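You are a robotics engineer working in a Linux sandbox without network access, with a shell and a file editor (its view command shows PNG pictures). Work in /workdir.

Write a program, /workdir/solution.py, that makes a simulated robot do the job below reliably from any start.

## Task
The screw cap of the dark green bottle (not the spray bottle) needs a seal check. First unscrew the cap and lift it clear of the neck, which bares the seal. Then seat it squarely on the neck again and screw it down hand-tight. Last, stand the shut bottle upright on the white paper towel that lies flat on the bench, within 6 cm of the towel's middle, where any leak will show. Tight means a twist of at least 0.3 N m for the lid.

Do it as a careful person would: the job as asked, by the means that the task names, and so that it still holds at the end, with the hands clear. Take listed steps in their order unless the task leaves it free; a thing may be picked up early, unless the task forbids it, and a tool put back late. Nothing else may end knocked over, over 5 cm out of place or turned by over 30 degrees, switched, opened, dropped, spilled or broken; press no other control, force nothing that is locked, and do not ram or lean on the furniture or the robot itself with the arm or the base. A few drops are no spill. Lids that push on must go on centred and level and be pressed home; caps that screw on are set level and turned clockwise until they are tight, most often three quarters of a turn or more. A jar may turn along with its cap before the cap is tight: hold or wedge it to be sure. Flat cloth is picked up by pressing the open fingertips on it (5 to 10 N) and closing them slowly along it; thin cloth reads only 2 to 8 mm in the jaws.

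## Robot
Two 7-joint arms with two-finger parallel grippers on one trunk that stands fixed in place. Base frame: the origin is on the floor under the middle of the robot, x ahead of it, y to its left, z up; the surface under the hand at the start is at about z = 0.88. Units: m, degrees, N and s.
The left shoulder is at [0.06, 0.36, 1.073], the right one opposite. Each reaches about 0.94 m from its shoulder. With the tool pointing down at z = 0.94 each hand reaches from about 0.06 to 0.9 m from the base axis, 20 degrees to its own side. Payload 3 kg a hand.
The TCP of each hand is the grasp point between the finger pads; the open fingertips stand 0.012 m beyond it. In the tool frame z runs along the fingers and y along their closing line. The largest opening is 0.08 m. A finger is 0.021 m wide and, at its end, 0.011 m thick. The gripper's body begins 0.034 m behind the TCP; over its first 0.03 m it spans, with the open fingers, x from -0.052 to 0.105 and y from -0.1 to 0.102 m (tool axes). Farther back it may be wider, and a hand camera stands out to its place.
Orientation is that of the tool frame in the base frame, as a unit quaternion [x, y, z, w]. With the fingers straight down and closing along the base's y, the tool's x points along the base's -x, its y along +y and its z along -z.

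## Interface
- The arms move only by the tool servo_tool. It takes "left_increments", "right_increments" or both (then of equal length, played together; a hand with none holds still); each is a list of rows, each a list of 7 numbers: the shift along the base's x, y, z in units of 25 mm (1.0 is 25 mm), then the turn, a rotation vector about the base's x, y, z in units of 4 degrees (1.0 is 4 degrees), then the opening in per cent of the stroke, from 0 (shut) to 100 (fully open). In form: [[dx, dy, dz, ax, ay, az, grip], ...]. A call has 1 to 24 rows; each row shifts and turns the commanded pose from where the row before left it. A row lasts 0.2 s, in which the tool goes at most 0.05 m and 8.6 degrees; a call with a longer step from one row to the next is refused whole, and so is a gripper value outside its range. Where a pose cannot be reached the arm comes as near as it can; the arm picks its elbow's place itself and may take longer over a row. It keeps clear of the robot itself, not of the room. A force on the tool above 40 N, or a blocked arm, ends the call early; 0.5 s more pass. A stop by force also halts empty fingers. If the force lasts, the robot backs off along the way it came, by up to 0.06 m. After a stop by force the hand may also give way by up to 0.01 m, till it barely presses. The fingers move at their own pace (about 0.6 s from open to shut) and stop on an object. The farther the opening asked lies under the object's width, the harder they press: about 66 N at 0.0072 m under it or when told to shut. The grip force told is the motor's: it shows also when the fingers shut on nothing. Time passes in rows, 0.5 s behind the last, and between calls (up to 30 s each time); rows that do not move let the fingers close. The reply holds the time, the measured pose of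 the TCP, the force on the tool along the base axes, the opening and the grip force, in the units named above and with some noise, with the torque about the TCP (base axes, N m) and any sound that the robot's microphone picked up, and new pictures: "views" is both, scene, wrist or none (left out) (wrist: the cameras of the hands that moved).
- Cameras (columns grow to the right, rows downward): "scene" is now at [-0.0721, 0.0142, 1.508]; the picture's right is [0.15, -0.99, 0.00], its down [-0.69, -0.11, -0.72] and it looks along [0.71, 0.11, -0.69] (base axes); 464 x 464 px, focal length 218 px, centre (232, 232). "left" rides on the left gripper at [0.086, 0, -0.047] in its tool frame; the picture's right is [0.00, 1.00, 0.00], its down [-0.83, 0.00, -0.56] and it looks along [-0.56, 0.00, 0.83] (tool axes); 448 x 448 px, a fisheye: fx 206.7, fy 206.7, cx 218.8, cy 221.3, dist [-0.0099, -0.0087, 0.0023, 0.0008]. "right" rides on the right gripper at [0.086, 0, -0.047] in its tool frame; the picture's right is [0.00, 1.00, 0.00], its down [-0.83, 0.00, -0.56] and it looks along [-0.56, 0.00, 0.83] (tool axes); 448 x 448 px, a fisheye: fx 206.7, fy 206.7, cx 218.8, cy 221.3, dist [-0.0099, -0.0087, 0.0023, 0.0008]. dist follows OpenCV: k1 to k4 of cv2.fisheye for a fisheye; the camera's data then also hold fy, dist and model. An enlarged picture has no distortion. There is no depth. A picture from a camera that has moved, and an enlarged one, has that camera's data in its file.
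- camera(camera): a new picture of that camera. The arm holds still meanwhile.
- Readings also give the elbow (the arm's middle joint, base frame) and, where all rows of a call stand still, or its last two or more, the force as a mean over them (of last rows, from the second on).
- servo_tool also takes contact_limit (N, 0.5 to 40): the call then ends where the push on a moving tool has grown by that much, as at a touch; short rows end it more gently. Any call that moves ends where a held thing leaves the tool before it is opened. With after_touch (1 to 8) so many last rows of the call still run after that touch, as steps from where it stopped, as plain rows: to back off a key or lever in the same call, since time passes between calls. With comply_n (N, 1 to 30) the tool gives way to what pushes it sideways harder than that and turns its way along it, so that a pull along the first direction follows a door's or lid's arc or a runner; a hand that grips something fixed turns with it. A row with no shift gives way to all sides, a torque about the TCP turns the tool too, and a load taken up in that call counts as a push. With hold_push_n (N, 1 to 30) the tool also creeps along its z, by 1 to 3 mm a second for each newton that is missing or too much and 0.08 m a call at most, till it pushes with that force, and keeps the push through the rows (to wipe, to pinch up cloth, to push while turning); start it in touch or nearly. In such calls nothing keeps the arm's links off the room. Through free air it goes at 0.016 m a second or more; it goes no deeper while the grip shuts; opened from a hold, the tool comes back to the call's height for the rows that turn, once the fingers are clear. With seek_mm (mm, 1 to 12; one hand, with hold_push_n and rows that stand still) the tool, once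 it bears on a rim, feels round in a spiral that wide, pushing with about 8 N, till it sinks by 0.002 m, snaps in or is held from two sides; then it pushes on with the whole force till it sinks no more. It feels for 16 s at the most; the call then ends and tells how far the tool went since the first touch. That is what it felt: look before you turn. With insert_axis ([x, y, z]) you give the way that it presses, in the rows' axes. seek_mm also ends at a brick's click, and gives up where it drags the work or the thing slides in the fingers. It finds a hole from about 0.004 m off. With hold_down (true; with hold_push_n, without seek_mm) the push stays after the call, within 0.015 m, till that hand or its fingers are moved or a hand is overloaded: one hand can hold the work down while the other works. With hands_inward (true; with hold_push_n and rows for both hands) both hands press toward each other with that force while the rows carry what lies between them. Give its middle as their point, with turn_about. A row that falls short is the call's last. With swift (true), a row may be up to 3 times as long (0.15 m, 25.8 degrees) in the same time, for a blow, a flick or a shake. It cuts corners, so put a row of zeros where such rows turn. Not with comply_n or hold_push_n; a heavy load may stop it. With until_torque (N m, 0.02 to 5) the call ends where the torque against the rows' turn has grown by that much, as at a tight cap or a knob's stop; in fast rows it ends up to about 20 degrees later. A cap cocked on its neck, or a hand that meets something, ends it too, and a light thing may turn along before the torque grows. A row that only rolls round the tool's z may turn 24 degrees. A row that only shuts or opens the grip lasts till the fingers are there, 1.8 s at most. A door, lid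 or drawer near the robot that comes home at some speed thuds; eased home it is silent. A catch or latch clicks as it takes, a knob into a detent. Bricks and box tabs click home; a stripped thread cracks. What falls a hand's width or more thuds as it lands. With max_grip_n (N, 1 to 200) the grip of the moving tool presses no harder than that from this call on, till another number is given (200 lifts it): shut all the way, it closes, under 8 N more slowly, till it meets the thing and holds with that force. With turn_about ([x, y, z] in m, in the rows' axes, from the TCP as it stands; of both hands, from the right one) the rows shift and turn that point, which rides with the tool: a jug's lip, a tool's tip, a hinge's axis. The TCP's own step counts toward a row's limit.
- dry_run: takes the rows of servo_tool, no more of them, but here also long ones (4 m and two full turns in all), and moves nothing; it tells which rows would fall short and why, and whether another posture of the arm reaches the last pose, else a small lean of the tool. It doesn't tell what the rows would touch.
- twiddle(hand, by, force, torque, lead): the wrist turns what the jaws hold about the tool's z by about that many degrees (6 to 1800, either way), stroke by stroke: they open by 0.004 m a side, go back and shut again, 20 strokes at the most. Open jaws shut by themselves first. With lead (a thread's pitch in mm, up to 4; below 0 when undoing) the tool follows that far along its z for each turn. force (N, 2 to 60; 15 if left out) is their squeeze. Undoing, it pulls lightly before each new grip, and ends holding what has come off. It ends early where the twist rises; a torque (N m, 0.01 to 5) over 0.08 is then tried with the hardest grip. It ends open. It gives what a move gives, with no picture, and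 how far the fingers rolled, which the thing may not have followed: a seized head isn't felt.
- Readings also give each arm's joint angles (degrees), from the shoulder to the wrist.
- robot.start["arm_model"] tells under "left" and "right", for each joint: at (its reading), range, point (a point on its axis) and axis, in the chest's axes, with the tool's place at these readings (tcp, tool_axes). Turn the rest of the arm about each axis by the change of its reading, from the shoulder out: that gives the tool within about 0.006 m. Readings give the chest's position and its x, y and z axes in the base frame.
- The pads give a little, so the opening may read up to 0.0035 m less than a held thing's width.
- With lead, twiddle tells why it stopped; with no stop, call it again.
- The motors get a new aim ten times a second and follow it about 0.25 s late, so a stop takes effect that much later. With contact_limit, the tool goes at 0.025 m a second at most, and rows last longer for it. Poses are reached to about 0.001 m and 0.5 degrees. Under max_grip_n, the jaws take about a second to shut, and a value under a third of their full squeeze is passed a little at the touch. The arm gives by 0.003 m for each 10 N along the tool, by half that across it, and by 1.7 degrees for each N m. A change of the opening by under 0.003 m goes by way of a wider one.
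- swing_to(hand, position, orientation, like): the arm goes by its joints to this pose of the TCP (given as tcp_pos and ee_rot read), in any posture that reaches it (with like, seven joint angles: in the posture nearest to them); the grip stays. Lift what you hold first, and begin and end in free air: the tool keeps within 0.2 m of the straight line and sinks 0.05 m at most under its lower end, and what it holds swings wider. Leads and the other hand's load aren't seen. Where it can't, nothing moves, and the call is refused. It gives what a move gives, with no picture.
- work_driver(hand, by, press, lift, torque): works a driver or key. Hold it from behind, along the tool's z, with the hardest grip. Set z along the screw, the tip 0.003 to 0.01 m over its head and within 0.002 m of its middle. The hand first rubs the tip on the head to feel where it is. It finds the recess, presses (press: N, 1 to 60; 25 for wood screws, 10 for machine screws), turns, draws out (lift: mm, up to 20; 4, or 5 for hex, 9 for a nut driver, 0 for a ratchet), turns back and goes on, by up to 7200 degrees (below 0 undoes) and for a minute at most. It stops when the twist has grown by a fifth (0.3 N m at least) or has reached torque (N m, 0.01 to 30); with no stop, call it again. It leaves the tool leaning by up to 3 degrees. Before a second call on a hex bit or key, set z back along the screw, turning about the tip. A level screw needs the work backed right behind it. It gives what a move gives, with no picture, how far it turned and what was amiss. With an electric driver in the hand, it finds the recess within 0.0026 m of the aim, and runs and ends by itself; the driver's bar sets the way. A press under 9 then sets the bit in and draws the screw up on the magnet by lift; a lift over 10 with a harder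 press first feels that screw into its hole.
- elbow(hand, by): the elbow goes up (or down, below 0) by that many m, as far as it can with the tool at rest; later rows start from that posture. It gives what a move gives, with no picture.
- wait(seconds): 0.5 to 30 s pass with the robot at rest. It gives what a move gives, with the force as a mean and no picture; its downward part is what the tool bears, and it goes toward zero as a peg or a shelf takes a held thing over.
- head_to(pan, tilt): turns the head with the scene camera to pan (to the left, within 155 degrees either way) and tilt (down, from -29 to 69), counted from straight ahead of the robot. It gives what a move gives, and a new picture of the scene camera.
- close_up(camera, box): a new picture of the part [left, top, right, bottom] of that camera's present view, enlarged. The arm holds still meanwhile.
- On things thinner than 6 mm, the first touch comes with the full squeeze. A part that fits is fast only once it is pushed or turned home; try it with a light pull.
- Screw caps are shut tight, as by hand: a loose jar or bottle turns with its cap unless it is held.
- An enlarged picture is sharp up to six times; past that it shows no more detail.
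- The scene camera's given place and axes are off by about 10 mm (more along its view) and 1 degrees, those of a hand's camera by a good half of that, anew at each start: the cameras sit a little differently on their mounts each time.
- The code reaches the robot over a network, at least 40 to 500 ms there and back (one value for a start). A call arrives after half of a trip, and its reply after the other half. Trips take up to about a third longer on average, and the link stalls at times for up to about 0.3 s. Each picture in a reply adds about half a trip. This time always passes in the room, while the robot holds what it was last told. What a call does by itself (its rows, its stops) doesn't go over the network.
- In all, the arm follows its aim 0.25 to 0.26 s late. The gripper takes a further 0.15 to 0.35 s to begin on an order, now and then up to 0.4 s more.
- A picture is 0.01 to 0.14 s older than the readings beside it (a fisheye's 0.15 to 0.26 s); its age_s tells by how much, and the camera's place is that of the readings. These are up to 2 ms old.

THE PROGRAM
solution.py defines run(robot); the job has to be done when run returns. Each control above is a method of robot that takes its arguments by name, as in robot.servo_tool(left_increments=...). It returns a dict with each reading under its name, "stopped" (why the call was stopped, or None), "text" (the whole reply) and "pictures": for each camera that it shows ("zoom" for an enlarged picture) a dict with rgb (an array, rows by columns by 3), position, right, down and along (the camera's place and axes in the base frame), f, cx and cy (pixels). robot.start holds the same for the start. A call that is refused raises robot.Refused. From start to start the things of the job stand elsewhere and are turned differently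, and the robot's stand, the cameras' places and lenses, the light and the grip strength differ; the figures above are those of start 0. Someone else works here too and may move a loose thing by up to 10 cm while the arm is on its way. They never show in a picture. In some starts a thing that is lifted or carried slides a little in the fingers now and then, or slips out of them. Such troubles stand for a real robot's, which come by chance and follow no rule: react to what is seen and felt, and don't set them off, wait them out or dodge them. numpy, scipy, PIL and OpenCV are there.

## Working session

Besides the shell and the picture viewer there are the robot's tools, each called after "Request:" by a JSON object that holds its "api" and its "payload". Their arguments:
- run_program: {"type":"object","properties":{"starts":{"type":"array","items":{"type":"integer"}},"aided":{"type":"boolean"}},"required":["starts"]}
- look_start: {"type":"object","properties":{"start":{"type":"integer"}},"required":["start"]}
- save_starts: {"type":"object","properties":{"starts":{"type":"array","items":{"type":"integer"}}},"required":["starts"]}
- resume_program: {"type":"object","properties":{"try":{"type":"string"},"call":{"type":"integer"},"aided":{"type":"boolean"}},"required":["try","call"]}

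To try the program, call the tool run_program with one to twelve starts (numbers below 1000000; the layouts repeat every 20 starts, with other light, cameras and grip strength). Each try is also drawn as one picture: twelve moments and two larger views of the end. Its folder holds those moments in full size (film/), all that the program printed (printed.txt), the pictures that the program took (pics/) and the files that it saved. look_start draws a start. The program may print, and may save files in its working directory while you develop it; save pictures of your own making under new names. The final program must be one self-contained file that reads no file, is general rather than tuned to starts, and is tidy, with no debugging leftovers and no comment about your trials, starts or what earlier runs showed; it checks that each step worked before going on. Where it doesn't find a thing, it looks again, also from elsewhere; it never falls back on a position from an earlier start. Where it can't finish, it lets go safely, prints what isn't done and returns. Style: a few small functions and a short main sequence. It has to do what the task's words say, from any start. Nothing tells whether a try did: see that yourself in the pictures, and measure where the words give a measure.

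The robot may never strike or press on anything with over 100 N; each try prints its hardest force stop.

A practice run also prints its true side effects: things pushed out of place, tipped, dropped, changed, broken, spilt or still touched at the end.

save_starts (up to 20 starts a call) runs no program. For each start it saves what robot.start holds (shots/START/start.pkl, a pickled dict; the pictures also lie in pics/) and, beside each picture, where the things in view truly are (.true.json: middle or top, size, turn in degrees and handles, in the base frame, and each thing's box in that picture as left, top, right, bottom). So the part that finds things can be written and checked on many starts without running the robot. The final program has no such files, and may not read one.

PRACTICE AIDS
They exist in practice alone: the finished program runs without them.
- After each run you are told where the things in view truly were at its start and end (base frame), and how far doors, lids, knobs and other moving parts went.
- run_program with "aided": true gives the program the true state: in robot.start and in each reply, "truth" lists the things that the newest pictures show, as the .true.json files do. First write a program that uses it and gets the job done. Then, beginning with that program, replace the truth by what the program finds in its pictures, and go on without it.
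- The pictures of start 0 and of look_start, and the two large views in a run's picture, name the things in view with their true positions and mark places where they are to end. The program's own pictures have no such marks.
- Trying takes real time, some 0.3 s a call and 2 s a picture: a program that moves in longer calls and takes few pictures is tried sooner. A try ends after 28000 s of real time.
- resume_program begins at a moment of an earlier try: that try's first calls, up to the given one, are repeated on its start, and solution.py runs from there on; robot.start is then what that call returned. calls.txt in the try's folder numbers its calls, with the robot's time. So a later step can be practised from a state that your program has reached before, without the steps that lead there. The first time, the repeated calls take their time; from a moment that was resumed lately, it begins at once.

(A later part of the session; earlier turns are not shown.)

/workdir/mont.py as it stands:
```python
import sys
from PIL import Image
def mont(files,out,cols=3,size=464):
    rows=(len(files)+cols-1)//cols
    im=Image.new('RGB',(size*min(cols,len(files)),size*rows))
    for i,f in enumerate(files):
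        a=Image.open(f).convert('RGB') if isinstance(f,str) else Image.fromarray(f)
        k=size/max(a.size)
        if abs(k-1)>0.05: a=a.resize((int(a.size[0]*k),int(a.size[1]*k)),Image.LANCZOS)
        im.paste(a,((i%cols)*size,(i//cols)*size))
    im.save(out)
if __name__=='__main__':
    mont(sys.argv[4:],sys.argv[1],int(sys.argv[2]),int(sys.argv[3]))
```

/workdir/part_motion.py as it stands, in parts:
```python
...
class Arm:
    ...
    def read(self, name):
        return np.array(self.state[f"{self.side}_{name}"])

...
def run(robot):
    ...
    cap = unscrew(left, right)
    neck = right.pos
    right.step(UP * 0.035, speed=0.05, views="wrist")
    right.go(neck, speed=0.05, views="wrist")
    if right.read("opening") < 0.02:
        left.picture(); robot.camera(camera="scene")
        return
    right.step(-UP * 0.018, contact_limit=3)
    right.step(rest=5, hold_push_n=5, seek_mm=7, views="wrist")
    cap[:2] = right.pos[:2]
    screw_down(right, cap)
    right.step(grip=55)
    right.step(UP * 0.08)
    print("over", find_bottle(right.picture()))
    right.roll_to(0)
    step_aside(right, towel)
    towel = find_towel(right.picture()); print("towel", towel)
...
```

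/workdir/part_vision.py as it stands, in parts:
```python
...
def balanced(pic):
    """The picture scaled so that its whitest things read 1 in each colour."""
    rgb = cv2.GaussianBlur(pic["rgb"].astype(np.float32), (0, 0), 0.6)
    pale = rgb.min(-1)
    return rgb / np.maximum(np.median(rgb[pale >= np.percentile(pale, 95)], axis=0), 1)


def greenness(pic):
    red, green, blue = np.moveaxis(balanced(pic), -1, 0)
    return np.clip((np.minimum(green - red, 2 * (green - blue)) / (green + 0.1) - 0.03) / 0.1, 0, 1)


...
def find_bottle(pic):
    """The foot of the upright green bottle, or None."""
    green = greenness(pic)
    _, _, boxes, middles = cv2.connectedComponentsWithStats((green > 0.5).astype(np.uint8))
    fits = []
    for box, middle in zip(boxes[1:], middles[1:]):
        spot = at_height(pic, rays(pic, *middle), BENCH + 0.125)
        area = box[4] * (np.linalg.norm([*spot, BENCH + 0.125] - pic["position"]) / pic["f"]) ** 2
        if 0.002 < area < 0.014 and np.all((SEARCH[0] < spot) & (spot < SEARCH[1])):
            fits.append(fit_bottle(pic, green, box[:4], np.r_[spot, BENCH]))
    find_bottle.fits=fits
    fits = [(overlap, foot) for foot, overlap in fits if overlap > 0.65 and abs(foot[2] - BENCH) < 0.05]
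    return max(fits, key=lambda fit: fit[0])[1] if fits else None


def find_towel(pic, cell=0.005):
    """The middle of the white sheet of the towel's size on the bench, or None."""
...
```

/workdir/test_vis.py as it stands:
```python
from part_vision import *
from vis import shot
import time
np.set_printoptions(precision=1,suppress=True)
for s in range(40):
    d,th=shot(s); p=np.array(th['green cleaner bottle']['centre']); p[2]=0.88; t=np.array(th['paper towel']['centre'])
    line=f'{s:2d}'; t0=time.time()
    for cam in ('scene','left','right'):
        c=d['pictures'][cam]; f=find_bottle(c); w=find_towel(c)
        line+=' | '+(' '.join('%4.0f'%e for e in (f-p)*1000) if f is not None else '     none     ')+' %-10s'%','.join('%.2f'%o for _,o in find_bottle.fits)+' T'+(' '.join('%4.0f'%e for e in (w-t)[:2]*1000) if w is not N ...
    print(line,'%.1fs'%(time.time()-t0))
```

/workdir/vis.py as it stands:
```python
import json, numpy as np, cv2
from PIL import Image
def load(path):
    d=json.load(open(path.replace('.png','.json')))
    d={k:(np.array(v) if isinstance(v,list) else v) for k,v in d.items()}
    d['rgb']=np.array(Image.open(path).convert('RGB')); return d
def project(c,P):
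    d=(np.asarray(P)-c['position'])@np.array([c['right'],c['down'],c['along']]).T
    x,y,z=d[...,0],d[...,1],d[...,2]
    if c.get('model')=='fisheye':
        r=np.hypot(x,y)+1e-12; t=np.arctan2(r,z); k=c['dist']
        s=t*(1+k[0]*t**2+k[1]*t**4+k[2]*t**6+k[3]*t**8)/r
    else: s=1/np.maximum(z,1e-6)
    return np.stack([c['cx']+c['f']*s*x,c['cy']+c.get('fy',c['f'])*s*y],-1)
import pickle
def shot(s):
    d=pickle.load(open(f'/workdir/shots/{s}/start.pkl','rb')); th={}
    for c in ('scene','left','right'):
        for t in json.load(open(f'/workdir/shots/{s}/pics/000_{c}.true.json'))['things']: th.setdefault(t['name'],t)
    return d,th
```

```bash
cd /workdir && for s in 5 6 7 8 9 10 11 12; do echo "== $s"; grep -v '^#' runs/011_start$s/log.txt | cut -c1-150; grep -o 'gre\[[^]]*\]' runs/011_start$s/log.txt | uniq | tr '\n' ' '; echo; done
```

```text
== 5
towel [0.74 0.01 0.88]
scene [ 0.4772 -0.0986  0.8738]
sight [ 0.4855 -0.0732  0.8757  0.0095  0.0026] [[0.0005, -0.0003, 0.0017], [-0.0, 0.0006, -0.001], [-0.0005, -0.0003, -0.0007]]
left sees [ 0.4861 -0.0755  0.8725]
right sees [ 0.4871 -0.0737  0.8802]
right sees [ 0.4871 -0.0737  0.88  ]
over [ 0.4873 -0.0732  0.8808]
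turned 268.1
over [ 0.4855 -0.0728  0.881 ]
towel [0.755 0.04  0.88 ]
end [0.765  0.059  0.8692] [0.755 0.035 0.88 ] [0.7527 0.0431 0.8785]
gre[486 -74 971] gre[486 -74 972] gre[485 -75 972] gre[485 -74 972] gre[485 -73 1002] gre[754 42 1001] gre[755 42 972] 
== 6
towel [0.76  0.085 0.88 ]
scene [0.4885 0.0203 0.8743]
sight [ 0.4798  0.0208  0.875   0.0042 -0.003 ] [[0.0003, -0.0001, 0.0022], [-0.0001, 0.0004, -0.0016], [-0.0003, -0.0002, -0.0006]]
left sees [0.4879 0.0193 0.8732]
right sees [0.4806 0.021  0.8812]
right sees [0.4803 0.0217 0.8817]
over [0.4797 0.0216 0.8818]
turned 264.7
over [0.4824 0.0212 0.881 ]
towel [0.75  0.095 0.88 ]
end [0.7577 0.1108 0.871 ] [0.75 0.09 0.88] [0.7556 0.0992 0.881 ]
gre[481 20 971] gre[480 20 971] gre[480 20 972] gre[481 20 972] gre[481 19 972] gre[482 20 972] gre[482 20 1002] gre[752 94 1001] gre[753 94 972] 
== 7
towel [0.765 0.035 0.88 ]
scene [ 0.5459 -0.1724  0.8793]
sight [ 0.5466 -0.1702  0.887  -0.0063  0.0027] [[0.0, 0.0001, 0.0014], [-0.0001, -0.0, -0.0002], [0.0, -0.0001, -0.0012]]
left sees [ 0.5466 -0.1827  0.8758]
right sees [ 0.5467 -0.1703  0.8812]
right sees [ 0.5467 -0.1692  0.8823]
over [ 0.5451 -0.1691  0.883 ]
turned 269.7
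over [ 0.5458 -0.1688  0.8829]
towel [0.75 0.04 0.88]
end [0.7531 0.0497 0.8767] [0.75 0.04 0.88] [0.7539 0.0302 0.8802]
gre[548 -171 971] gre[547 -171 972] gre[545 -171 972] gre[547 -171 972] gre[548 -171 972] gre[546 -170 1001] gre[751 40 1000] gre[753 40 972] 
== 8
towel [0.755 0.015 0.88 ]
scene [0.4193 0.0048 0.8751]
sight [0.4175 0.0194 0.8713 0.005  0.0039] [[-0.0001, 0.0, 0.0006], [0.0, -0.0001, -0.0], [0.0001, 0.0001, -0.0005]]
left sees [0.4173 0.0134 0.8651]
right sees [0.4176 0.0177 0.8793]
right sees [0.4173 0.0186 0.8801]
over [0.4157 0.0185 0.8799]
turned 264.9
over [0.4174 0.018  0.8791]
towel [0.745 0.035 0.88 ]
end [0.7506 0.0484 0.8589] [0.745 0.03  0.88 ] [0.7437 0.0335 0.8747]
gre[419 19 971] gre[417 19 972] gre[416 18 972] gre[417 19 972] gre[417 18 972] gre[417 19 972] gre[417 18 972] gre[418 19 972] gre[417 19 1002] gre[745 35 1000] gre[747 36 972] 
== 9
towel [0.765 0.06  0.88 ]
scene [ 0.5891 -0.1144  0.8804]
sight [ 0.5656 -0.1265  0.8657  0.01    0.0029] [[0.0011, 0.0001, 0.0059], [-0.0006, 0.001, -0.0016], [-0.0005, -0.001, -0.0043]]
left sees [ 0.5737 -0.1358  0.8721]
right sees [ 0.5667 -0.127   0.8829]
right sees [ 0.5665 -0.1262  0.8837]
over [ 0.5667 -0.1262  0.8838]
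turned 265.5
over [ 0.5666 -0.1268  0.8827]
towel [0.75  0.045 0.88 ]
end [0.7533 0.0509 0.8796] [0.75 0.04 0.88] [0.7588 0.0372 0.8757]
gre[568 -128 971] gre[567 -128 972] gre[568 -128 972] gre[569 -127 972] gre[568 -128 1001] gre[752 42 998] gre[752 42 972] 
== 10
towel [0.74 0.06 0.88]
scene [ 0.463  -0.1785  0.8725]
sight [ 0.4748 -0.16    0.8787  0.001   0.0019] [[0.0001, -0.0001, 0.0017], [0.0, 0.0002, -0.0008], [-0.0002, -0.0001, -0.0008]]
left sees [ 0.4778 -0.1748  0.8653]
right sees [ 0.4751 -0.159   0.8813]
right sees [ 0.4746 -0.1584  0.8826]
over [ 0.4753 -0.1589  0.882 ]
turned 260.2
over [ 0.4789 -0.16    0.883 ]
towel [0.755 0.095 0.88 ]
end [0.7669 0.107  0.8756] [0.755 0.09  0.88 ] [0.7631 0.0839 0.8738]
gre[475 -160 971] gre[475 -160 972] gre[478 -161 972] gre[479 -160 972] gre[478 -161 1001] gre[757 92 1001] gre[758 92 972] 
== 11
towel [0.89  0.005 0.88 ]
scene [ 0.6263 -0.0067  0.8794]
sight [ 0.5795 -0.0204  0.8761  0.0085  0.0057] [[0.001, -0.0004, 0.0047], [-0.0001, 0.0011, -0.0025], [-0.0009, -0.0007, -0.0021]]
left sees [ 0.5859 -0.0273  0.8663]
right sees [ 0.5811 -0.0205  0.8822]
right sees [ 0.581  -0.0202  0.8822]
over [ 0.5784 -0.0197  0.8832]
turned 259.0
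over [ 0.5806 -0.0196  0.8833]
towel [ 0.8   -0.015  0.88 ]
end [ 0.8036 -0.0068  0.8762] [ 0.805 -0.015  0.88 ] [ 0.8021 -0.0176  0.8748]
gre[582 -21 971] gre[581 -21 972] gre[580 -21 972] gre[582 -21 972] gre[582 -20 972] gre[583 -20 972] gre[583 -19 1002] gre[799 -15 1000] gre[800 -15 972] 
== 12
towel [ 0.765 -0.01   0.88 ]
scene [ 0.5822 -0.1375  0.8798]
sight [ 0.5629 -0.1388  0.866   0.0114 -0.0026] [[0.0008, -0.0004, 0.0043], [-0.0, 0.0009, -0.0016], [-0.0008, -0.0005, -0.0027]]
left sees [ 0.566  -0.13    0.8761]
right sees [ 0.5639 -0.1381  0.883 ]
right sees [ 0.5636 -0.1373  0.8837]
over [ 0.5638 -0.1369  0.8839]
turned 266.2
over [ 0.5653 -0.1367  0.8839]
towel [ 0.755 -0.01   0.88 ]
end [0.7615 0.0013 0.8744] [ 0.75  -0.015  0.88 ] [0.7543 0.0001 0.8796]
gre[564 -139 971] gre[563 -139 972] gre[564 -139 971] gre[564 -139 972] gre[566 -138 972] gre[566 -138 986] gre[757 -11 980] gre[757 -11 981] gre[757 -11 972] 
```

```bash
cd /workdir && ./lg 011_start12 50 80 190; cat runs/011_start12/printed.txt | head -20; tail -5 runs/011_start12/calls.txt | cut -c1-200
```

```text
#50 105s R p[565.7 -138.9 1060.5] F[-4.6 -3.6 2.4] T[0.07 0.26 0.07] o28.0/59 w-50 hp=4 ut=0.2
#51 108s R p[564.8 -137.0 1059.4] F[-1.4 0.6 1.6] T[0.00 0.08 -0.30] o28.0/59 w56 hp=4 ut=0.2 >> stopped in row 16: torque
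#52 110s R p[564.8 -136.9 1059.4] F[0.2 0.6 0.0] T[-0.01 0.02 0.37] o28.0/59 w58 
#53 112s R p[564.8 -136.7 1059.4] F[0.9 1.1 0.2] T[0.01 0.00 0.47] o28.0/59 w62 
#54 114s R p[564.9 -136.6 1059.3] F[0.4 0.2 0.0] T[-0.01 -0.02 0.51] o28.0/59 w66 
turned 266.2
#55 115s R p[564.9 -136.6 1059.3] F[0.9 0.3 0.5] T[-0.03 0.02 0.02] o44.3/0 w67 
#56 117s R p[565.3 -137.7 1140.7] F[0.3 0.3 0.2] T[0.01 0.01 0.02] o44.3/0 w67 
#57 cam right gre[566 -138 972] y-29.0 t1 lid[567 -138 1059] y9.0 t1
over [ 0.5653 -0.1367  0.8839]
#58 129s R p[565.0 -137.4 1139.6] F[0.0 -0.1 -0.1] T[-0.03 0.01 0.03] o44.3/0 w-0 
#59 132s R p[685.7 -180.8 1210.1] F[0.0 0.2 0.0] T[0.01 -0.01 0.01] o44.3/0 w-6 
#60 cam right gre[566 -138 972] y-29.0 t1 lid[567 -138 1059] y9.0 t1
towel [ 0.755 -0.01   0.88 ]
#61 134s L p[565.8 -136.8 956.5] F[-0.3 0.0 -0.2] T[0.03 -0.02 0.01] o79.5/0 w20 
#62 135s L p[565.7 -136.5 984.4] F[-0.1 0.7 -0.8] T[0.01 0.00 -0.03] o79.5/0 w22 
#63 137s L p[565.8 -136.6 984.3] F[0.5 1.0 -0.1] T[0.00 -0.03 -0.01] o60.9/58 w22 
#64 138s L p[565.8 -136.7 1014.7] F[0.5 0.0 -0.8] T[0.03 0.01 -0.03] o61.1/59 w25 gre[566 -138 986] y-29.0 t1 lid[567 -137 1073] y9.0 t1
#65 142s L p[756.3 -9.4 1014.2] F[0.9 0.0 -0.5] T[0.01 0.01 0.00] o61.1/59 w28 gre[757 -11 980] y-10.0 t0 lid[757 -10 1068] y29.0 t0
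#66 cam right gre[757 -11 981] y-10.0 t0 lid[757 -10 1068] y29.0 t0
#67 144s L p[756.1 -9.5 1005.4] F[0.6 -1.2 1.1] T[0.03 0.00 -0.05] o61.1/59 w27 cl=4 >> stopped in row 1: touch
#68 146s L p[756.1 -9.5 1005.4] F[0.2 -0.1 0.5] T[0.01 0.01 -0.01] o80.0/0 w27 
#69 148s L p[714.5 48.6 1005.3] F[-0.5 0.3 0.0] T[-0.01 0.00 0.03] o80.0/0 w26 
#70 150s L p[715.8 47.2 1173.7] F[0.8 0.5 -0.3] T[-0.02 0.02 0.01] o80.0/0 w43 
#71 cam right gre[757 -11 972] y-10.0 t0 lid[757 -11 1059] y29.0 t0
#72 cam left gre[757 -11 972] y-10.0 t0 lid[757 -11 1059] y29.0 t0
end [0.7615 0.0013 0.8744] [ 0.75  -0.015  0.88 ] [0.7543 0.0001 0.8796]
68 145.6 s servo_tool
69 147.9 s servo_tool
70 150.2 s servo_tool
71 150.3 s camera
72 154.3 s camera
```

```bash
cd /workdir && ./lg 011_start12 34 50 190; cat runs/011_start12/pics/0*_right.json | head -40 | tr -d ' \n' | cut -c1-700; ls runs/011_start12/pics | tr '\n' ' '
```

```text
#34 68s R p[564.3 -137.5 1060.6] F[0.1 -0.2 0.2] T[0.02 0.03 0.00] o48.1/0 w105 cl=6
#35 70s R p[564.4 -137.5 1060.7] F[0.4 0.3 -0.2] T[-0.01 -0.01 0.00] o43.9/0 w105 
#36 71s R p[564.3 -137.5 1060.7] F[0.0 0.3 1.1] T[0.01 0.00 0.01] o43.9/0 w105 
#37 72s R p[564.0 -136.6 1059.5] F[-0.3 0.7 -0.6] T[-0.02 -0.03 -0.02] o43.9/0 w106 
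#38 74s R p[563.9 -136.6 1059.6] F[0.5 -0.3 1.1] T[0.01 -0.03 -0.04] o28.3/60 w106 
#39 76s R p[563.4 -136.3 1060.1] F[-1.6 -1.6 0.3] T[-0.01 0.00 0.00] o28.1/59 w76 
#40 81s R p[564.2 -136.7 1063.9] F[1.8 -1.6 0.7] T[0.02 -0.05 0.02] o28.1/59 w-199 gre[563 -139 972] y-29.0 t0 lid[562 -138 1063] y-84.0 t0
#41 83s R p[564.0 -135.7 1076.7] F[0.9 -0.3 -0.6] T[0.01 0.01 0.01] o28.1/59 w-199 cl=8 gre[564 -139 971] y-29.0 t0 lid[562 -137 1075] y-84.0 t0
#42 85s R p[563.5 -136.0 1111.6] F[0.5 0.2 -0.9] T[-0.02 0.03 -0.02] o28.1/59 w-200 gre[564 -139 972] y-29.0 t0 lid[562 -138 1110] y-86.0 t0
#43 87s R p[564.1 -135.3 1076.4] F[-0.3 -0.1 0.0] T[0.02 0.00 0.01] o28.1/59 w-199 gre[564 -139 972] y-29.0 t0 lid[563 -137 1075] y-86.0 t0
#44 88s R p[564.7 -135.5 1074.6] F[0.3 0.7 0.8] T[0.03 -0.01 0.00] o28.1/59 w-199 cl=3 >> stopped in row 1: touch
#45 95s R p[566.0 -137.9 1063.0] F[0.7 0.0 1.1] T[0.01 0.00 0.00] o28.1/59 w-200 hp=5 seek_mm=7 >> the right tool went since the first touch: [0.0012, -0.0025, -0.0093] | stopped in row 6: i
#46 96s R p[566.0 -137.9 1062.9] F[0.0 -0.1 -0.1] T[0.00 -0.01 0.01] o44.6/0 w-200 
#47 97s R p[566.0 -137.9 1063.0] F[1.1 0.3 0.4] T[0.03 -0.02 0.03] o44.6/0 w-200 
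#48 99s R p[567.0 -137.8 1062.1] F[-1.2 0.2 0.2] T[0.02 -0.03 0.01] o44.6/0 w-200 
#49 100s R p[566.9 -137.8 1062.3] F[-0.9 0.2 1.1] T[0.01 0.01 0.03] o28.0/59 w-200 
#50 105s R p[565.7 -138.9 1060.5] F[-4.6 -3.6 2.4] T[0.07 0.26 0.07] o28.0/59 w-50 hp=4 ut=0.2
{"position":[0.4732,-0.3019,1.349],"right":[-0.0002,1.0,-0.0003],"down":[0.8274,0.0004,0.5617],"along":[0.5617,-0.0001,-0.8274],"f":206.7,"cx":218.8,"cy":221.3,"fy":206.7,"dist":[-0.0099,-0.0087,0.0023,0.0008],"model":"fisheye","age_s":0.153}{"position":[0.4973,-0.1375,1.1873],"right":[0.0002,1.0,-0.0004],"down":[0.8272,0.0,0.5619],"along":[0.5619,-0.0004,-0.8272],"f":206.7,"cx":218.8,"cy":221.3,"fy":206.7,"dist":[-0.0099,-0.0087,0.0023,0.0008],"model":"fisheye","age_s":0.164}{"position":[0.487,-0.1378,1.1868],"right":[0.0001,1.0,-0.0006],"down":[0.8274,0.0003,0.5617],"along":[0.5617,-0.0005,-0.8274],"f":206.7,"cx":218.8,"cy":221.3,"fy":206.7,"dist":[-0.0099,-0.0087,0.0023,0.0008],"model":"f
000_left.json 000_left.png 000_right.json 000_right.png 000_scene.json 000_scene.png 005_scene.json 005_scene.png 009_scene.json 009_scene.png 013_right.json 013_right.png 015_right.json 015_right.png 018_right.json 018_right.png 020_right.json 020_right.png 023_right.json 023_right.png 027_left.json 027_left.png 031_right.json 031_right.png 035_right.json 035_right.png 040_right.json 040_right.png 050_right.json 050_right.png 052_right.json 052_right.png 053_right.json 053_right.png 054_right.json 054_right.png 057_right.json 057_right.png 073_right.json 073_right.png 077_right.json 077_right.png 082_left.json 082_left.png 083_left.json 083_left.png 084_right.json 084_right.png 090_right.json 090_right.png 091_left.json 091_left.png 
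```

```bash
cd /workdir && cat > data.py <<'E'
import glob,re,os,numpy as np
from vis import load
def pictures(run):
    """(file, call number, true bottle centre, true lid centre) for each picture of a run"""
    files=[f for f in sorted(glob.glob(f'runs/{run}/pics/*.png')) if not os.path.basename(f).startswith('000')]
    lines=[l for l in open(f'runs/{run}/log.txt') if l.startswith('#') and (' camera' in l or ' head_t' in l or 'views=' in l)]
    out=[]; i=0
    for l in lines:
        n=1
        g=re.search(r'gre\[([^]]*)\]',l); c=re.search(r'lid\[([^]]*)\]',l)
        v=lambda m: np.array(m.group(1).split(),float)/1000 if m else None
        m=re.search(r'views=wrist',l)
        # long moves are split in several calls, each with a picture
        if i<len(files): out.append((files[i],int(l[1:].split()[0]),v(g),v(c),'views=' in l)); i+=1
    assert i==len(files),(run,i,len(files))
    return out
E
cat > t2.py <<'E'
from data import *; import part_vision as V
from mont import mont
ims=[]
for f in ('runs/011_start13/pics/018_right.png','runs/011_start14/pics/018_right.png'):
    p=load(f); b=V.balanced(p)
    c=210 if '13' in f else 203
    print(f)
    for r in range(140,255,8): print(r,b[r,c].round(2),p['rgb'][r,c])
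    ims.append(p['rgb'][120:270,135:285])
mont(ims,'m.png',2,500)
for s in range(5,15): print(len(pictures(f'011_start{s}')),end=' ')
E
python t2.py
```

```text
runs/011_start13/pics/018_right.png
140 [0.33 0.26 0.2 ] [72 55 42]
148 [0.46 0.37 0.26] [98 77 52]
156 [0.39 0.34 0.21] [84 71 42]
164 [0.19 0.2  0.11] [42 42 23]
172 [0.2  0.27 0.17] [43 57 35]
180 [0.2  0.27 0.17] [44 56 35]
188 [0.19 0.24 0.15] [39 50 30]
196 [0.16 0.21 0.12] [35 44 25]
204 [0.08 0.11 0.05] [15 22  9]
212 [0.16 0.17 0.1 ] [35 37 21]
220 [0.52 0.61 0.53] [110 128 106]
228 [0.49 0.59 0.51] [104 124 102]
236 [0.49 0.59 0.51] [105 124 103]
244 [0.51 0.6  0.52] [107 126 106]
252 [0.69 0.54 0.4 ] [146 113  80]
runs/011_start14/pics/018_right.png
140 [0.49 0.41 0.31] [126 107  81]
148 [0.57 0.5  0.37] [151 133 100]
156 [0.27 0.29 0.19] [69 74 49]
164 [0.25 0.31 0.21] [64 79 53]
172 [0.24 0.3  0.19] [61 77 50]
180 [0.23 0.29 0.19] [60 75 50]
188 [0.22 0.27 0.17] [55 69 44]
196 [0.14 0.17 0.12] [33 39 26]
204 [0.24 0.26 0.18] [64 69 48]
212 [0.46 0.52 0.44] [116 134 111]
220 [0.51 0.58 0.49] [130 147 124]
228 [0.56 0.64 0.54] [144 162 138]
236 [0.62 0.69 0.59] [156 174 149]
244 [0.67 0.51 0.37] [170 130  95]
252 [0.71 0.54 0.39] [180 136  99]
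23 22 22 23 23 23 23 23 18 19 
```

View /workdir/m.png

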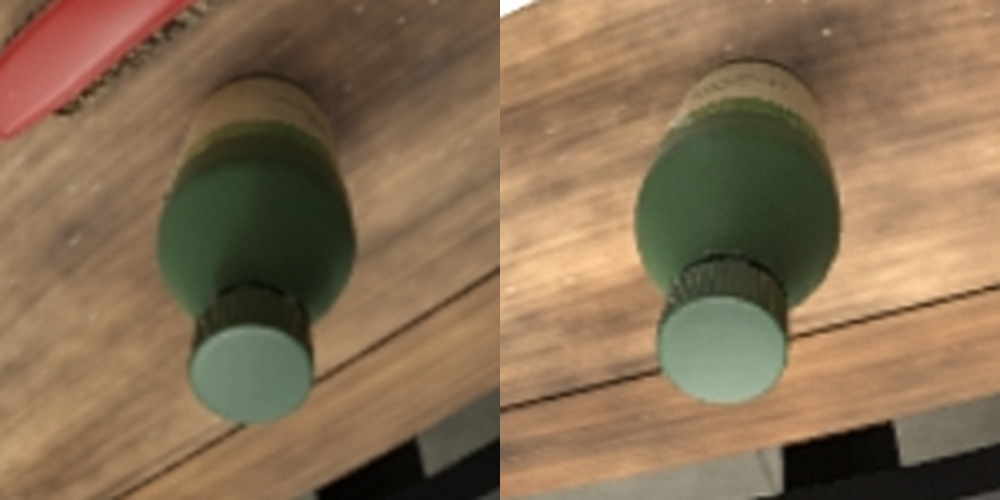

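```bash
cd /workdir && nproc && cat > t3.py <<'E'
from data import *; import part_vision as V, cv2, sys
from multiprocessing import Pool
from scipy.spatial.transform import Rotation as R
def g0(pic):
    r,g,b=np.moveaxis(V.balanced(pic),-1,0)
    return np.clip((np.minimum(g-r,2*(g-b))/(g+0.1)-0.03)/0.1,0,1)
def mk(a,lo,w):
    def f(pic):
        r,g,b=np.moveaxis(V.balanced(pic),-1,0)
        return np.clip((np.minimum(np.minimum(g-(1-a)*r-a*b,g-r+0.025),2*(g-b))/(g+0.1)-lo)/w,0,1)
    return f
G={'old':g0,'a.25':mk(.25,.03,.08),'a.3':mk(.3,.03,.06),'a.2':mk(.2,.02,.07)}
def job(a):
    name,run=a; V.greenness=G[name]
    ps=[p for p in pictures(run) if 'right' in p[0] and not p[4] and p[2] is not None]
    res=[]
    for f,n,g,c,_ in ps:
        p=load(f); ft=V.find_bottle(p); res.append((p,ft,max([o for _,o in V.find_bottle.fits],default=0),g))
    # three views: the last three before the left picture
    top=[r for r in res if abs(r[0]['position'][2]-1.187)<0.004]
    tri=None
    for i in range(len(top)-2):
        az=[np.degrees(np.arctan2(*t[0]['along'][1::-1])) for t in top[i:i+3]]
        if all(abs((az[k]-az[k+1])%360-180)<75 for k in range(2)) and all(t[1] is not None for t in top[i:i+3]):
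            A=[];y=[]
            for p,ft,o,g in top[i:i+3]:
                x=-np.r_[p['along'][:2],0]; x/=np.linalg.norm(x); A.append(np.c_[np.eye(3),-x,-p['right']]); y.append(ft)
            A=np.concatenate(A); y=np.concatenate(y); s=np.linalg.lstsq(A,y)[0]
            tri=((s[:2]-top[i][3][:2])*1000).round(1),round(abs((A@s-y).reshape(3,3)[:,:2]).max()*1000,1); break
    return '%s %s none=%d/%d ov=%s tri=%s'%(name,run,sum(r[1] is None for r in res),len(res),np.sort([r[2] for r in res])[:4].round(2),tri)
runs=[f'011_start{s}' for s in range(5,15)]
with Pool(4) as P:
    for l in P.imap(job,[(n,r) for n in sys.argv[1:] for r in runs]): print(l)
E
OMP_NUM_THREADS=1 python t3.py old a.25 a.3
```

```text
2
old 011_start5 none=0/12 ov=[0.76 0.77 0.85 0.86] tri=(array([-0.5,  1. ]), np.float64(0.3))
old 011_start6 none=0/11 ov=[0.67 0.8  0.88 0.9 ] tri=(array([-1.2,  0.9]), np.float64(0.5))
old 011_start7 none=0/11 ov=[0.85 0.86 0.88 0.89] tri=(array([-1.7,  0.9]), np.float64(0.5))
old 011_start8 none=0/12 ov=[0.72 0.79 0.86 0.91] tri=(array([-1. ,  0.1]), np.float64(0.6))
old 011_start9 none=0/12 ov=[0.81 0.87 0.9  0.9 ] tri=(array([-3.2,  0.9]), np.float64(0.7))
old 011_start10 none=0/12 ov=[0.83 0.85 0.88 0.89] tri=(array([ 0.1, -0.1]), np.float64(0.4))
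old 011_start11 none=0/12 ov=[0.83 0.84 0.88 0.89] tri=(array([-3.4,  0.6]), np.float64(0.7))
old 011_start12 none=0/12 ov=[0.79 0.8  0.87 0.9 ] tri=(array([-2.1,  0.3]), np.float64(0.8))
old 011_start13 none=6/11 ov=[0. 0. 0. 0.] tri=None
old 011_start14 none=6/12 ov=[0. 0. 0. 0.] tri=None
a.25 011_start5 none=0/12 ov=[0.76 0.87 0.89 0.89] tri=(array([-0. ,  0.6]), np.float64(0.3))
a.25 011_start6 none=0/11 ov=[0.66 0.85 0.9  0.91] tri=(array([-0.5,  0.9]), np.float64(0.3))
a.25 011_start7 none=0/11 ov=[0.85 0.91 0.91 0.92] tri=(array([-1.7,  0.9]), np.float64(0.7))
a.25 011_start8 none=0/12 ov=[0.71 0.84 0.86 0.91] tri=(array([-0.,  0.]), np.float64(0.8))
a.25 011_start9 none=0/12 ov=[0.86 0.87 0.9  0.91] tri=(array([-2.6,  0.5]), np.float64(0.4))
a.25 011_start10 none=0/12 ov=[0.85 0.9  0.9  0.92] tri=(array([ 0.1, -0.3]), np.float64(0.3))
a.25 011_start11 none=0/12 ov=[0.84 0.88 0.89 0.9 ] tri=(array([-3. ,  0.1]), np.float64(0.7))
a.25 011_start12 none=0/12 ov=[0.79 0.86 0.91 0.91] tri=(array([-1.1,  0.1]), np.float64(0.6))
a.25 011_start13 none=0/11 ov=[0.85 0.85 0.85 0.86] tri=None
a.25 011_start14 none=0/12 ov=[0.87 0.87 0.87 0.89] tri=None
a.3 011_start5 none=0/12 ov=[0.76 0.89 0.89 0.89] tri=(array([0.2, 0.5]), np.float64(0.3))
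a.3 011_start6 none=0/11 ov=[0.66 0.88 0.9  0.92] tri=(array([-0.4,  1. ]), np.float64(0.3))
a.3 011_start7 none=0/11 ov=[0.84 0.91 0.92 0.92] tri=(array([-1.6,  0.7]), np.float64(0.3))
a.3 011_start8 none=0/12 ov=[0.71 0.86 0.86 0.91] tri=(array([ 0.4, -0. ]), np.float64(0.9))
a.3 011_start9 none=0/12 ov=[0.85 0.89 0.9  0.9 ] tri=(array([-1.6,  0.6]), np.float64(0.8))
a.3 011_start10 none=0/12 ov=[0.84 0.9  0.91 0.92] tri=(array([ 0.6, -0.3]), np.float64(0.1))
a.3 011_start11 none=0/12 ov=[0.84 0.89 0.89 0.9 ] tri=(array([-2.6,  0. ]), np.float64(0.6))
a.3 011_start12 none=0/12 ov=[0.79 0.89 0.9  0.91] tri=(array([-1.3,  0. ]), np.float64(0.7))
a.3 011_start13 none=0/11 ov=[0.87 0.87 0.88 0.88] tri=None
a.3 011_start14 none=0/12 ov=[0.9  0.9  0.9  0.91] tri=None
```

```bash
cd /workdir && cat > t4.py <<'E'
from vis import shot; import re,glob,numpy as np
for s in range(0,15):
    d,th=shot(s); r=sorted(glob.glob(f'runs/*_start{s}/log.txt'))
    if not r: continue
    t=open(r[-1]).read()
    g=re.findall(r'gre\[([^]]*)\]',t)
    print(s,np.round(th['green cleaner bottle']['centre'][:2],3),g[0],'| towel',np.round(th['paper towel']['centre'][:2],3),'end',g[-1])
print(list(th))
E
python t4.py; cat runs/011_start12/calls.txt | head -3
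```

```text
1 [ 0.541 -0.086] 541 -86 971 | towel [ 0.702 -0.011] end 707 -11 972
1 1.2 s servo_tool
2 2.5 s servo_tool
3 5.0 s servo_toolTraceback (most recent call last):
  File "/workdir/t4.py", line 7, in <module>
    print(s,np.round(th['green cleaner bottle']['centre'][:2],3),g[0],'| towel',np.round(th['paper towel']['centre'][:2],3),'end',g[-1])
                                                                 ~^^^
IndexError: list index out of range
```

```bash
cd /workdir && sed -i 's/    print(s,np/    if g: print(s,np/' t4.py && python t4.py
```

```text
1 [ 0.541 -0.086] 541 -86 971 | towel [ 0.702 -0.011] end 707 -11 972
3 [ 0.549 -0.138] 549 -138 971 | towel [0.802 0.039] end 806 39 972
4 [0.411 0.218] 410 150 972 | towel [0.702 0.089] end 410 151 972
5 [ 0.486 -0.074] 486 -74 971 | towel [0.752 0.039] end 755 42 972
6 [0.481 0.02 ] 481 20 971 | towel [0.752 0.089] end 753 94 972
7 [ 0.548 -0.171] 548 -171 971 | towel [0.752 0.039] end 753 40 972
8 [0.419 0.019] 419 19 971 | towel [0.752 0.039] end 747 36 972
9 [ 0.568 -0.128] 568 -128 971 | towel [0.752 0.039] end 752 42 972
10 [ 0.475 -0.16 ] 475 -160 971 | towel [0.752 0.089] end 758 92 972
11 [ 0.582 -0.021] 582 -21 971 | towel [ 0.802 -0.011] end 800 -15 972
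12 [ 0.564 -0.139] 564 -139 971 | towel [ 0.752 -0.011] end 757 -11 972
13 [ 0.614 -0.279] 614 -279 971 | towel [ 0.802 -0.011] end 614 -279 971
14 [ 0.599 -0.073] 599 -73 971 | towel [0.802 0.039] end 599 -73 971
['green cleaner bottle', 'paper towel', 'lid', 'hand brush', 'felt buffing pad', 'wax tin lid']
```

```bash
cd /workdir && grep -h "seek_mm" runs/*/log.txt | sed -E 's/ q\[[^]]*\]//; s/ T\[[^]]*\]//; s/hold_push_n=5 //; s/views=wrist //; s/the right tool went since the first touch//' | cut -c1-330; grep -h -B1 "seek_mm" runs/011*/log.txt | grep contact_limit | cut -c1-60
```

```text
#1 158s servo_ R p[410.6 151.4 1063.5] F[-0.2 -0.4 0.6] o28.5/56 seek_mm=4 >> : [0.0023, -0.0005, -0.0093] | stopped in row 6 (right hand): it sank and bears again, or is held from two sides; the commanded pose is now the measured one TRUE gre[410 150 972] y-135.0 t0 TRUE lid[410 150 1062] y170.0 t0
#6 173s servo_ R p[409.6 151.6 1063.4] F[0.7 -1.0 0.5] o28.5/56 seek_mm=6 >> : [-0.003, -0.0004, -0.0093] | stopped in row 6 (right hand): it sank and bears again, or is held from two sides; the commanded pose is now the measured one TRUE gre[410 150 972] y-135.0 t0 TRUE lid[410 150 1062] y170.0 t0
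#11 194s servo_ R p[409.3 151.6 1063.4] F[0.7 1.0 0.7] o28.5/57 seek_mm=8 >> : [-0.0011, -0.0053, -0.0094] | stopped in row 6 (right hand): it sank and bears again, or is held from two sides; the commanded pose is now the measured one TRUE gre[409 150 972] y-135.0 t0 TRUE lid[409 150 1062] y171.0 t0
#45 113s servo_ R p[479.8 -160.6 1063.3] F[-7.9 4.4 5.3] o28.4/62 seek_mm=7 >> : [0.0036, -0.0015, 0.0002] TRUE gre[478 -161 972] y-176.0 t1 TRUE lid[479 -161 1062] y129.0 t1
#45 107s servo_ R p[583.5 -20.5 1062.6] F[-7.9 3.1 6.1] o28.4/51 seek_mm=7 >> : [0.0036, -0.0012, -0.0001] TRUE gre[582 -21 972] y-15.0 t0 TRUE lid[583 -22 1062] y-70.0 t0
#45 95s servo_ R p[566.0 -137.9 1063.0] F[0.7 0.0 1.1] o28.1/59 seek_mm=7 >> : [0.0012, -0.0025, -0.0093] | stopped in row 6 (right hand): it sank and bears again, or is held from two sides; the commanded pose is now the measured one TRUE gre[564 -139 972] y-29.0 t0 TRUE lid[564 -139 1062] y-86.0 t0
#45 105s servo_ R p[485.4 -74.5 1063.9] F[1.1 2.1 4.8] o28.4/68 seek_mm=7 >> : [-0.0012, -0.0024, 0.0001] TRUE gre[485 -75 972] y78.0 t0 TRUE lid[485 -75 1062] y26.0 t0
#43 97s servo_ R p[482.4 20.7 1063.8] F[0.5 0.5 1.0] o28.1/51 seek_mm=7 >> : [0.0023, -0.0018, -0.0093] | stopped in row 6 (right hand): it sank and bears again, or is held from two sides; the commanded pose is now the measured one TRUE gre[481 19 972] y-35.0 t0 TRUE lid[481 19 1062] y-90.0 t1
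#43 92s servo_ R p[547.7 -170.3 1062.8] F[1.7 -0.1 0.8] o28.4/59 seek_mm=7 >> : [0.0032, -0.0004, -0.0094] | stopped in row 6 (right hand): it sank and bears again, or is held from two sides; the commanded pose is now the measured one TRUE gre[547 -171 972] y153.0 t0 TRUE lid[546 -172 1062] y98.0 t0
#45 99s servo_ R p[417.7 18.5 1063.6] F[-0.1 -0.4 1.3] o28.6/57 seek_mm=7 >> : [0.0031, 0.0, -0.0093] | stopped in row 6 (right hand): it sank and bears again, or is held from two sides; the commanded pose is now the measured one TRUE gre[417 18 972] y-56.0 t0 TRUE lid[418 18 1062] y-111.0 t0
#45 90s servo_ R p[568.2 -126.8 1064.0] F[1.8 0.2 0.3] o28.3/56 seek_mm=7 >> : [0.0008, -0.0006, -0.0092] | stopped in row 6 (right hand): it sank and bears again, or is held from two sides; the commanded pose is now the measured one TRUE gre[568 -128 972] y47.0 t0 TRUE lid[567 -128 1062] y-8.0 t0
#44 96s servo_ R p[476.2 -159.1 1063.5] F[0.7 -0.2 1.1] T[-0
#44 90s servo_ R p[579.7 -19.3 1063.0] F[-0.7 -0.1 0.6] T[-0
#44 88s servo_ R p[564.7 -135.5 1074.6] F[0.3 0.7 0.8] T[0.0
#44 88s servo_ R p[486.6 -72.5 1063.9] F[-0.3 -0.1 -0.1] T[0
#42 91s servo_ R p[479.7 22.2 1072.9] F[-1.1 0.0 1.1] T[-0.0
#42 86s servo_ R p[544.4 -169.7 1072.2] F[0.7 0.3 0.3] T[-0.
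#44 93s servo_ R p[415.1 18.2 1073.3] F[-0.7 0.8 0.4] T[0.01
#44 86s servo_ R p[567.0 -126.4 1073.0] F[-0.8 -0.9 0.8] T[0
```

```bash
cd /workdir && python - <<'E'
s=open('part_vision.py').read()
s=s.replace('''    return np.clip((np.minimum(green - red, 2 * (green - blue)) / (green + 0.1) - 0.03) / 0.1, 0, 1)''',
'''    excess = np.min([green - 0.7 * red - 0.3 * blue, green - red + 0.025, 2 * (green - blue)], axis=0)
    return np.clip((excess / (green + 0.1) - 0.03) / 0.06, 0, 1)''')
s=s.replace('''    _, _, boxes, middles = cv2.connectedComponentsWithStats((green > 0.5).astype(np.uint8))
''','''    mask = cv2.morphologyEx((green > 0.5).astype(np.uint8), cv2.MORPH_CLOSE, np.ones((5, 5)))
    _, _, boxes, middles = cv2.connectedComponentsWithStats(mask)
''')
s=s.replace('''        if 0.002 < area''','''        if 0.001 < area: find_bottle.areas=getattr(find_bottle,'areas',[])+[area]
        if 0.0015 < area''')
open('part_vision.py','w').write(s)
E
OMP_NUM_THREADS=1 python test_vis.py | cut -c1-150 | awk 'NR%1==0' | head -40
cat > t5.py <<'E'
from data import *; import part_vision as V
from vis import shot
for s in range(5,13):
    d,th=shot(s); t=np.array(th['paper towel']['centre'])
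    line=str(s)
    for f,n,g,c,v in pictures(f'011_start{s}')[-7:]:
        w=V.find_towel(load(f)); line+=' | %s %s %.2f'%(f[-9:-4],None if w is None else ((w-t)[:2]*1000).round(),V.find_towel.score)
    print(line)
E
OMP_NUM_THREADS=1 python t5.py
```

```text
 0 |   -9  -14   -1 0.27,0.89  T -12  -19 0.86 |    2    2  -10 0.93,0.32  T  -7    6 0.97 |      none      0.60       T  -2   11 0.92 7.7s
 1 |   -9   -4    3 0.38,0.79  T -22    1 0.77 |    4  -11   -5 0.86,0.34  T   3   -4 0.94 |   -8    6   -5 0.93,0.33  T  -7    1 0.91 7.8s
 2 |   -3  -14   -4 0.84       T -12  -19 0.96 |   -3    3    4 0.88       T   3    1 0.96 |   -9   14  -19 0.75       T -12   -4 0.96 8.5s
 3 |   10    9   -1 0.77       T   3    6 0.96 |   -0   -4   -8 0.90       T  -2    1 0.98 |   15   -0   -8 0.92       T  13   -9 0.94 4.2s
 4 |   17   18   -3 0.85,0.10  T  23   16 0.90 |   -7  -17   -6 0.89       T  -7  -14 0.93 |    6    7  -12 0.91,0.31  T   3   -4 0.98 5.6s
 5 |    1  -25   -3 0.19,0.79  T -12  -29 0.95 |   -2  -12    2 0.87       T   3   -9 0.95 |    7    2   -7 0.92       T   8   -4 0.98 5.9s
 6 |    4   -4   -2 0.87,0.39  T   8   -4 0.88 |   -7  -20    0 0.88       T  -2  -19 0.92 |   -1   12   -3 0.92       T   3   11 0.96 8.2s
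 7 |    2   -2    1 0.81       T  13   -4 0.95 |    1   -5   -6 0.86       T  -7    1 0.98 |  -12    1    8 0.93       T  -7   11 0.95 8.1s
 8 |   -1  -13   -3 0.84       T  -2  -24 0.95 |    6   -6   -4 0.87       T  13   -4 0.94 |   -1   -7   -0 0.93       T  -7   -9 0.97 4.3s
 9 |   23   13    1 0.73       T  13   21 0.93 |    5   -1   -6 0.92       T   3    1 0.97 |    6    2  -10 0.92       T   3    1 0.93 3.8s
10 |  -15  -16   -5 0.39,0.89  T -17  -24 0.97 |    3  -11  -17 0.84       T  -2    1 0.98 |    1    8   -5 0.82       T   8   11 0.78 11.1s
11 |   34   19    1 0.82       T  78   21 0.71 |    7   -7   -7 0.90       T   3   -4 0.92 |   10   -1   -6 0.91       T  13   -9 0.93 4.5s
12 |   23    3    2 0.79       T  18    1 0.89 |   -7  -13    9 0.89       T   3  -14 0.92 |    7    5  -12 0.94       T   3   -4 0.96 4.9s
13 |   -6   21   -3 0.84       T  -7   16 0.96 |      none                 T -12    6 0.98 |    3   -7   -8 0.88       T  -7  -14 0.94 3.8s
14 |   18    5    2 0.77       T  13   11 0.91 |   -2  -12   -8 0.89       T  -7   -4 0.98 |    2   -0  -10 0.92       T   3   -4 0.96 4.5s
15 |    4   17    2 0.79,0.29  T   3   26 0.89 |    1  -15    4 0.81       T   3  -14 0.92 |   -9   -3   -3 0.93       T -12   -4 0.92 7.2s
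16 |  -34  -15   -5 0.16,0.85  T -47  -14 0.94 |   -3  -14    4 0.85,0.32  T   3  -14 0.92 |    8    9  -13 0.91,0.33  T  -2   -4 0.97 8.7s
17 |   -4    8   -4 0.82       T  -7   11 0.96 |   -5   -4  -10 0.90       T -12    6 0.97 |   -5   -3  -19 0.78       T  -2  -14 0.97 5.7s
18 |    0    3   -3 0.86       T   3    1 0.95 |   -7   -7   -2 0.90       T  -2   -9 0.92 |    6    5  -15 0.91,0.34  T  -7   -9 0.97 6.5s
19 |    8    4   -2 0.82       T  18    6 0.86 |  -12  -14    6 0.89       T  -2  -19 0.92 |  -12    3    0 0.91       T  -7    1 0.97 6.0s
20 |    2   14    0 0.37,0.85  T   8   16 0.85 |    0  -13   -1 0.89       T   3   -4 0.95 |   -2   12   -8 0.90       T   3    1 0.99 5.8s
21 |   37  -16    3 0.78,0.38  T  43   -4 0.78 |   -4  -11   -3 0.89       T  -2   -4 0.92 |    7    6   -9 0.94       T  13    1 0.93 7.4s
22 |   12    0   -2 0.84       T  18    6 0.90 |    2   -1    4 0.90       T   3    1 0.96 |   10    6  -12 0.90       T  -2   -9 0.89 6.2s
23 |   20    1    0 0.79       T  18    6 0.90 |    3  -15   -6 0.87       T   3   -9 0.96 |   -4    9   -4 0.92       T  -2    6 0.92 5.0s
24 |   -2    1   -3 0.87       T  -2   -4 0.96 |   -1  -11   -5 0.90       T   3   -9 0.93 |    4    3  -18 0.92,0.30  T  -2   -9 0.98 7.1s
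25 |   10   -2   -3 0.79       T   3    1 0.94 |    1   -9   -8 0.90       T  -2   -9 0.96 |    4   13   -8 0.90,0.33  T   3    1 0.95 6.5s
26 |   -0   15   -2 0.86       T   8   21 0.89 |    8  -10   -7 0.90       T  13   -4 0.96 |  -10   31  -25 0.75       T   3   11 0.97 8.7s
27 |   -7   15    2 0.80       T   3   11 0.97 |    2  -14   -8 0.88       T  -2   -4 0.98 |    8   -1  -10 0.93       T   3  -14 0.96 4.7s
28 |   35    3   -0 0.83       T  53    6 0.84 |    5   -3  -13 0.89       T   3   11 0.97 |    2   -6   -6 0.86       T  -7  -14 0.96 3.3s
29 |    2   15    0 0.76       T  -7   16 0.97 |   -5  -11   -3 0.88       T  -7   -4 0.97 |    1    8   -7 0.94       T   3    1 0.97 6.0s
30 |  -21    5   -5 0.84       T -17   -9 0.96 |   -3  -13   -1 0.87       T   3   -4 0.94 |   11    5   -9 0.92       T  13    6 0.81 5.0s
31 |   21    0   -2 0.84       T  28    1 0.72 |   10   -6   -8 0.91       T   8   -4 0.94 |   -3   20   -8 0.90       T  -2    6 0.96 5.7s
32 |  -26   -8    1 0.15,0.85  T -27  -19 0.88 |    0   -2   -3 0.90       T  -2    1 0.98 |   -1   11   -5 0.91       T  -2    6 0.89 6.4s
33 |   25   12   -4 0.83       T  23   21 0.96 |      none                 T  -2   -4 0.96 |   -6   -1   -7 0.87       T -17  -14 0.87 3.7s
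34 |   -1  -12    2 0.78       T   3  -14 0.91 |   -3  -13   -8 0.89       T   3   -4 0.97 |   -1   -2   -4 0.91       T  -7  -14 0.77 6.3s
35 |   11   11    1 0.77       T   8   16 0.87 |    5   -1  -12 0.82       T  -2    6 0.95 |    8   -0   -9 0.92       T   8   -9 0.81 6.3s
36 |  -13   -4   -4 0.17,0.86  T -17   -4 0.97 |   -5   -6    3 0.87       T   3   -4 0.93 |    9    4  -18 0.90       T   3   -9 0.98 5.5s
37 |   23    1   -2 0.86       T  33    1 0.91 |   -5   -5    1 0.89       T   3   -9 0.96 |    7   15  -27 0.69       T   3    6 0.98 9.8s
38 |   56   23   -1 0.82       T  73   16 0.84 |    5   -7   -0 0.89       T  13   -9 0.85 |   -1   21  -14 0.89       T  -2    6 0.98 6.7s
39 |   22    5   -2 0.81       T  28    6 0.93 |   -9   -7    2 0.90       T   3   -4 0.95 |    4   -1  -19 0.93       T -12  -19 0.94 6.8s
5 | right [ 8. -9.] 0.88 | right [8. 1.] 0.98 | _left None 0.48 | _left None 0.33 | right [8. 1.] 0.78 | right [ 8. -4.] 0.86 | _left None 0.59
6 | right [8. 6.] 0.83 | right [-2.  6.] 0.99 | _left None 0.53 | _left None 0.50 | right [-2.  6.] 0.80 | right [-2.  6.] 0.87 | _left [-452. -569.] 0.65
7 | right [ 3. 16.] 0.82 | right [-2.  1.] 0.88 | _left None 0.56 | _left None 0.41 | right [-7. -4.] 0.76 | right [-7. -4.] 0.81 | _left None 0.56
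8 | right [-12.  -4.] 0.79 | right [-2. -9.] 0.96 | _left None 0.59 | _left None 0.32 | right [-2. -9.] 0.75 | right [-2. -9.] 0.84 | _left None 0.55
9 | right [ 3. -9.] 0.87 | right [3. 1.] 0.86 | _left [-452. -519.] 0.79 | _left None 0.45 | right [ 3. -4.] 0.73 | right [3. 1.] 0.82 | _left [-452. -519.] 0.68
10 | right [13.  1.] 0.86 | right [3. 1.] 0.99 | _left None 0.42 | _left None 0.42 | right [3. 1.] 0.78 | right [3. 1.] 0.85 | _left None 0.52
11 | right [13. -9.] 0.79 | right [ 8. -4.] 0.99 | _left [3. 1.] 0.88 | _left None 0.34 | right [ 8. -9.] 0.68 | right [ 8. -4.] 0.79 | _left None 0.55
12 | right [ 3. -4.] 0.90 | right [3. 1.] 0.84 | _left [-452. -479.] 0.80 | _left None 0.30 | right [ 3. -4.] 0.75 | right [3. 1.] 0.84 | _left [-442. -489.] 0.71
```

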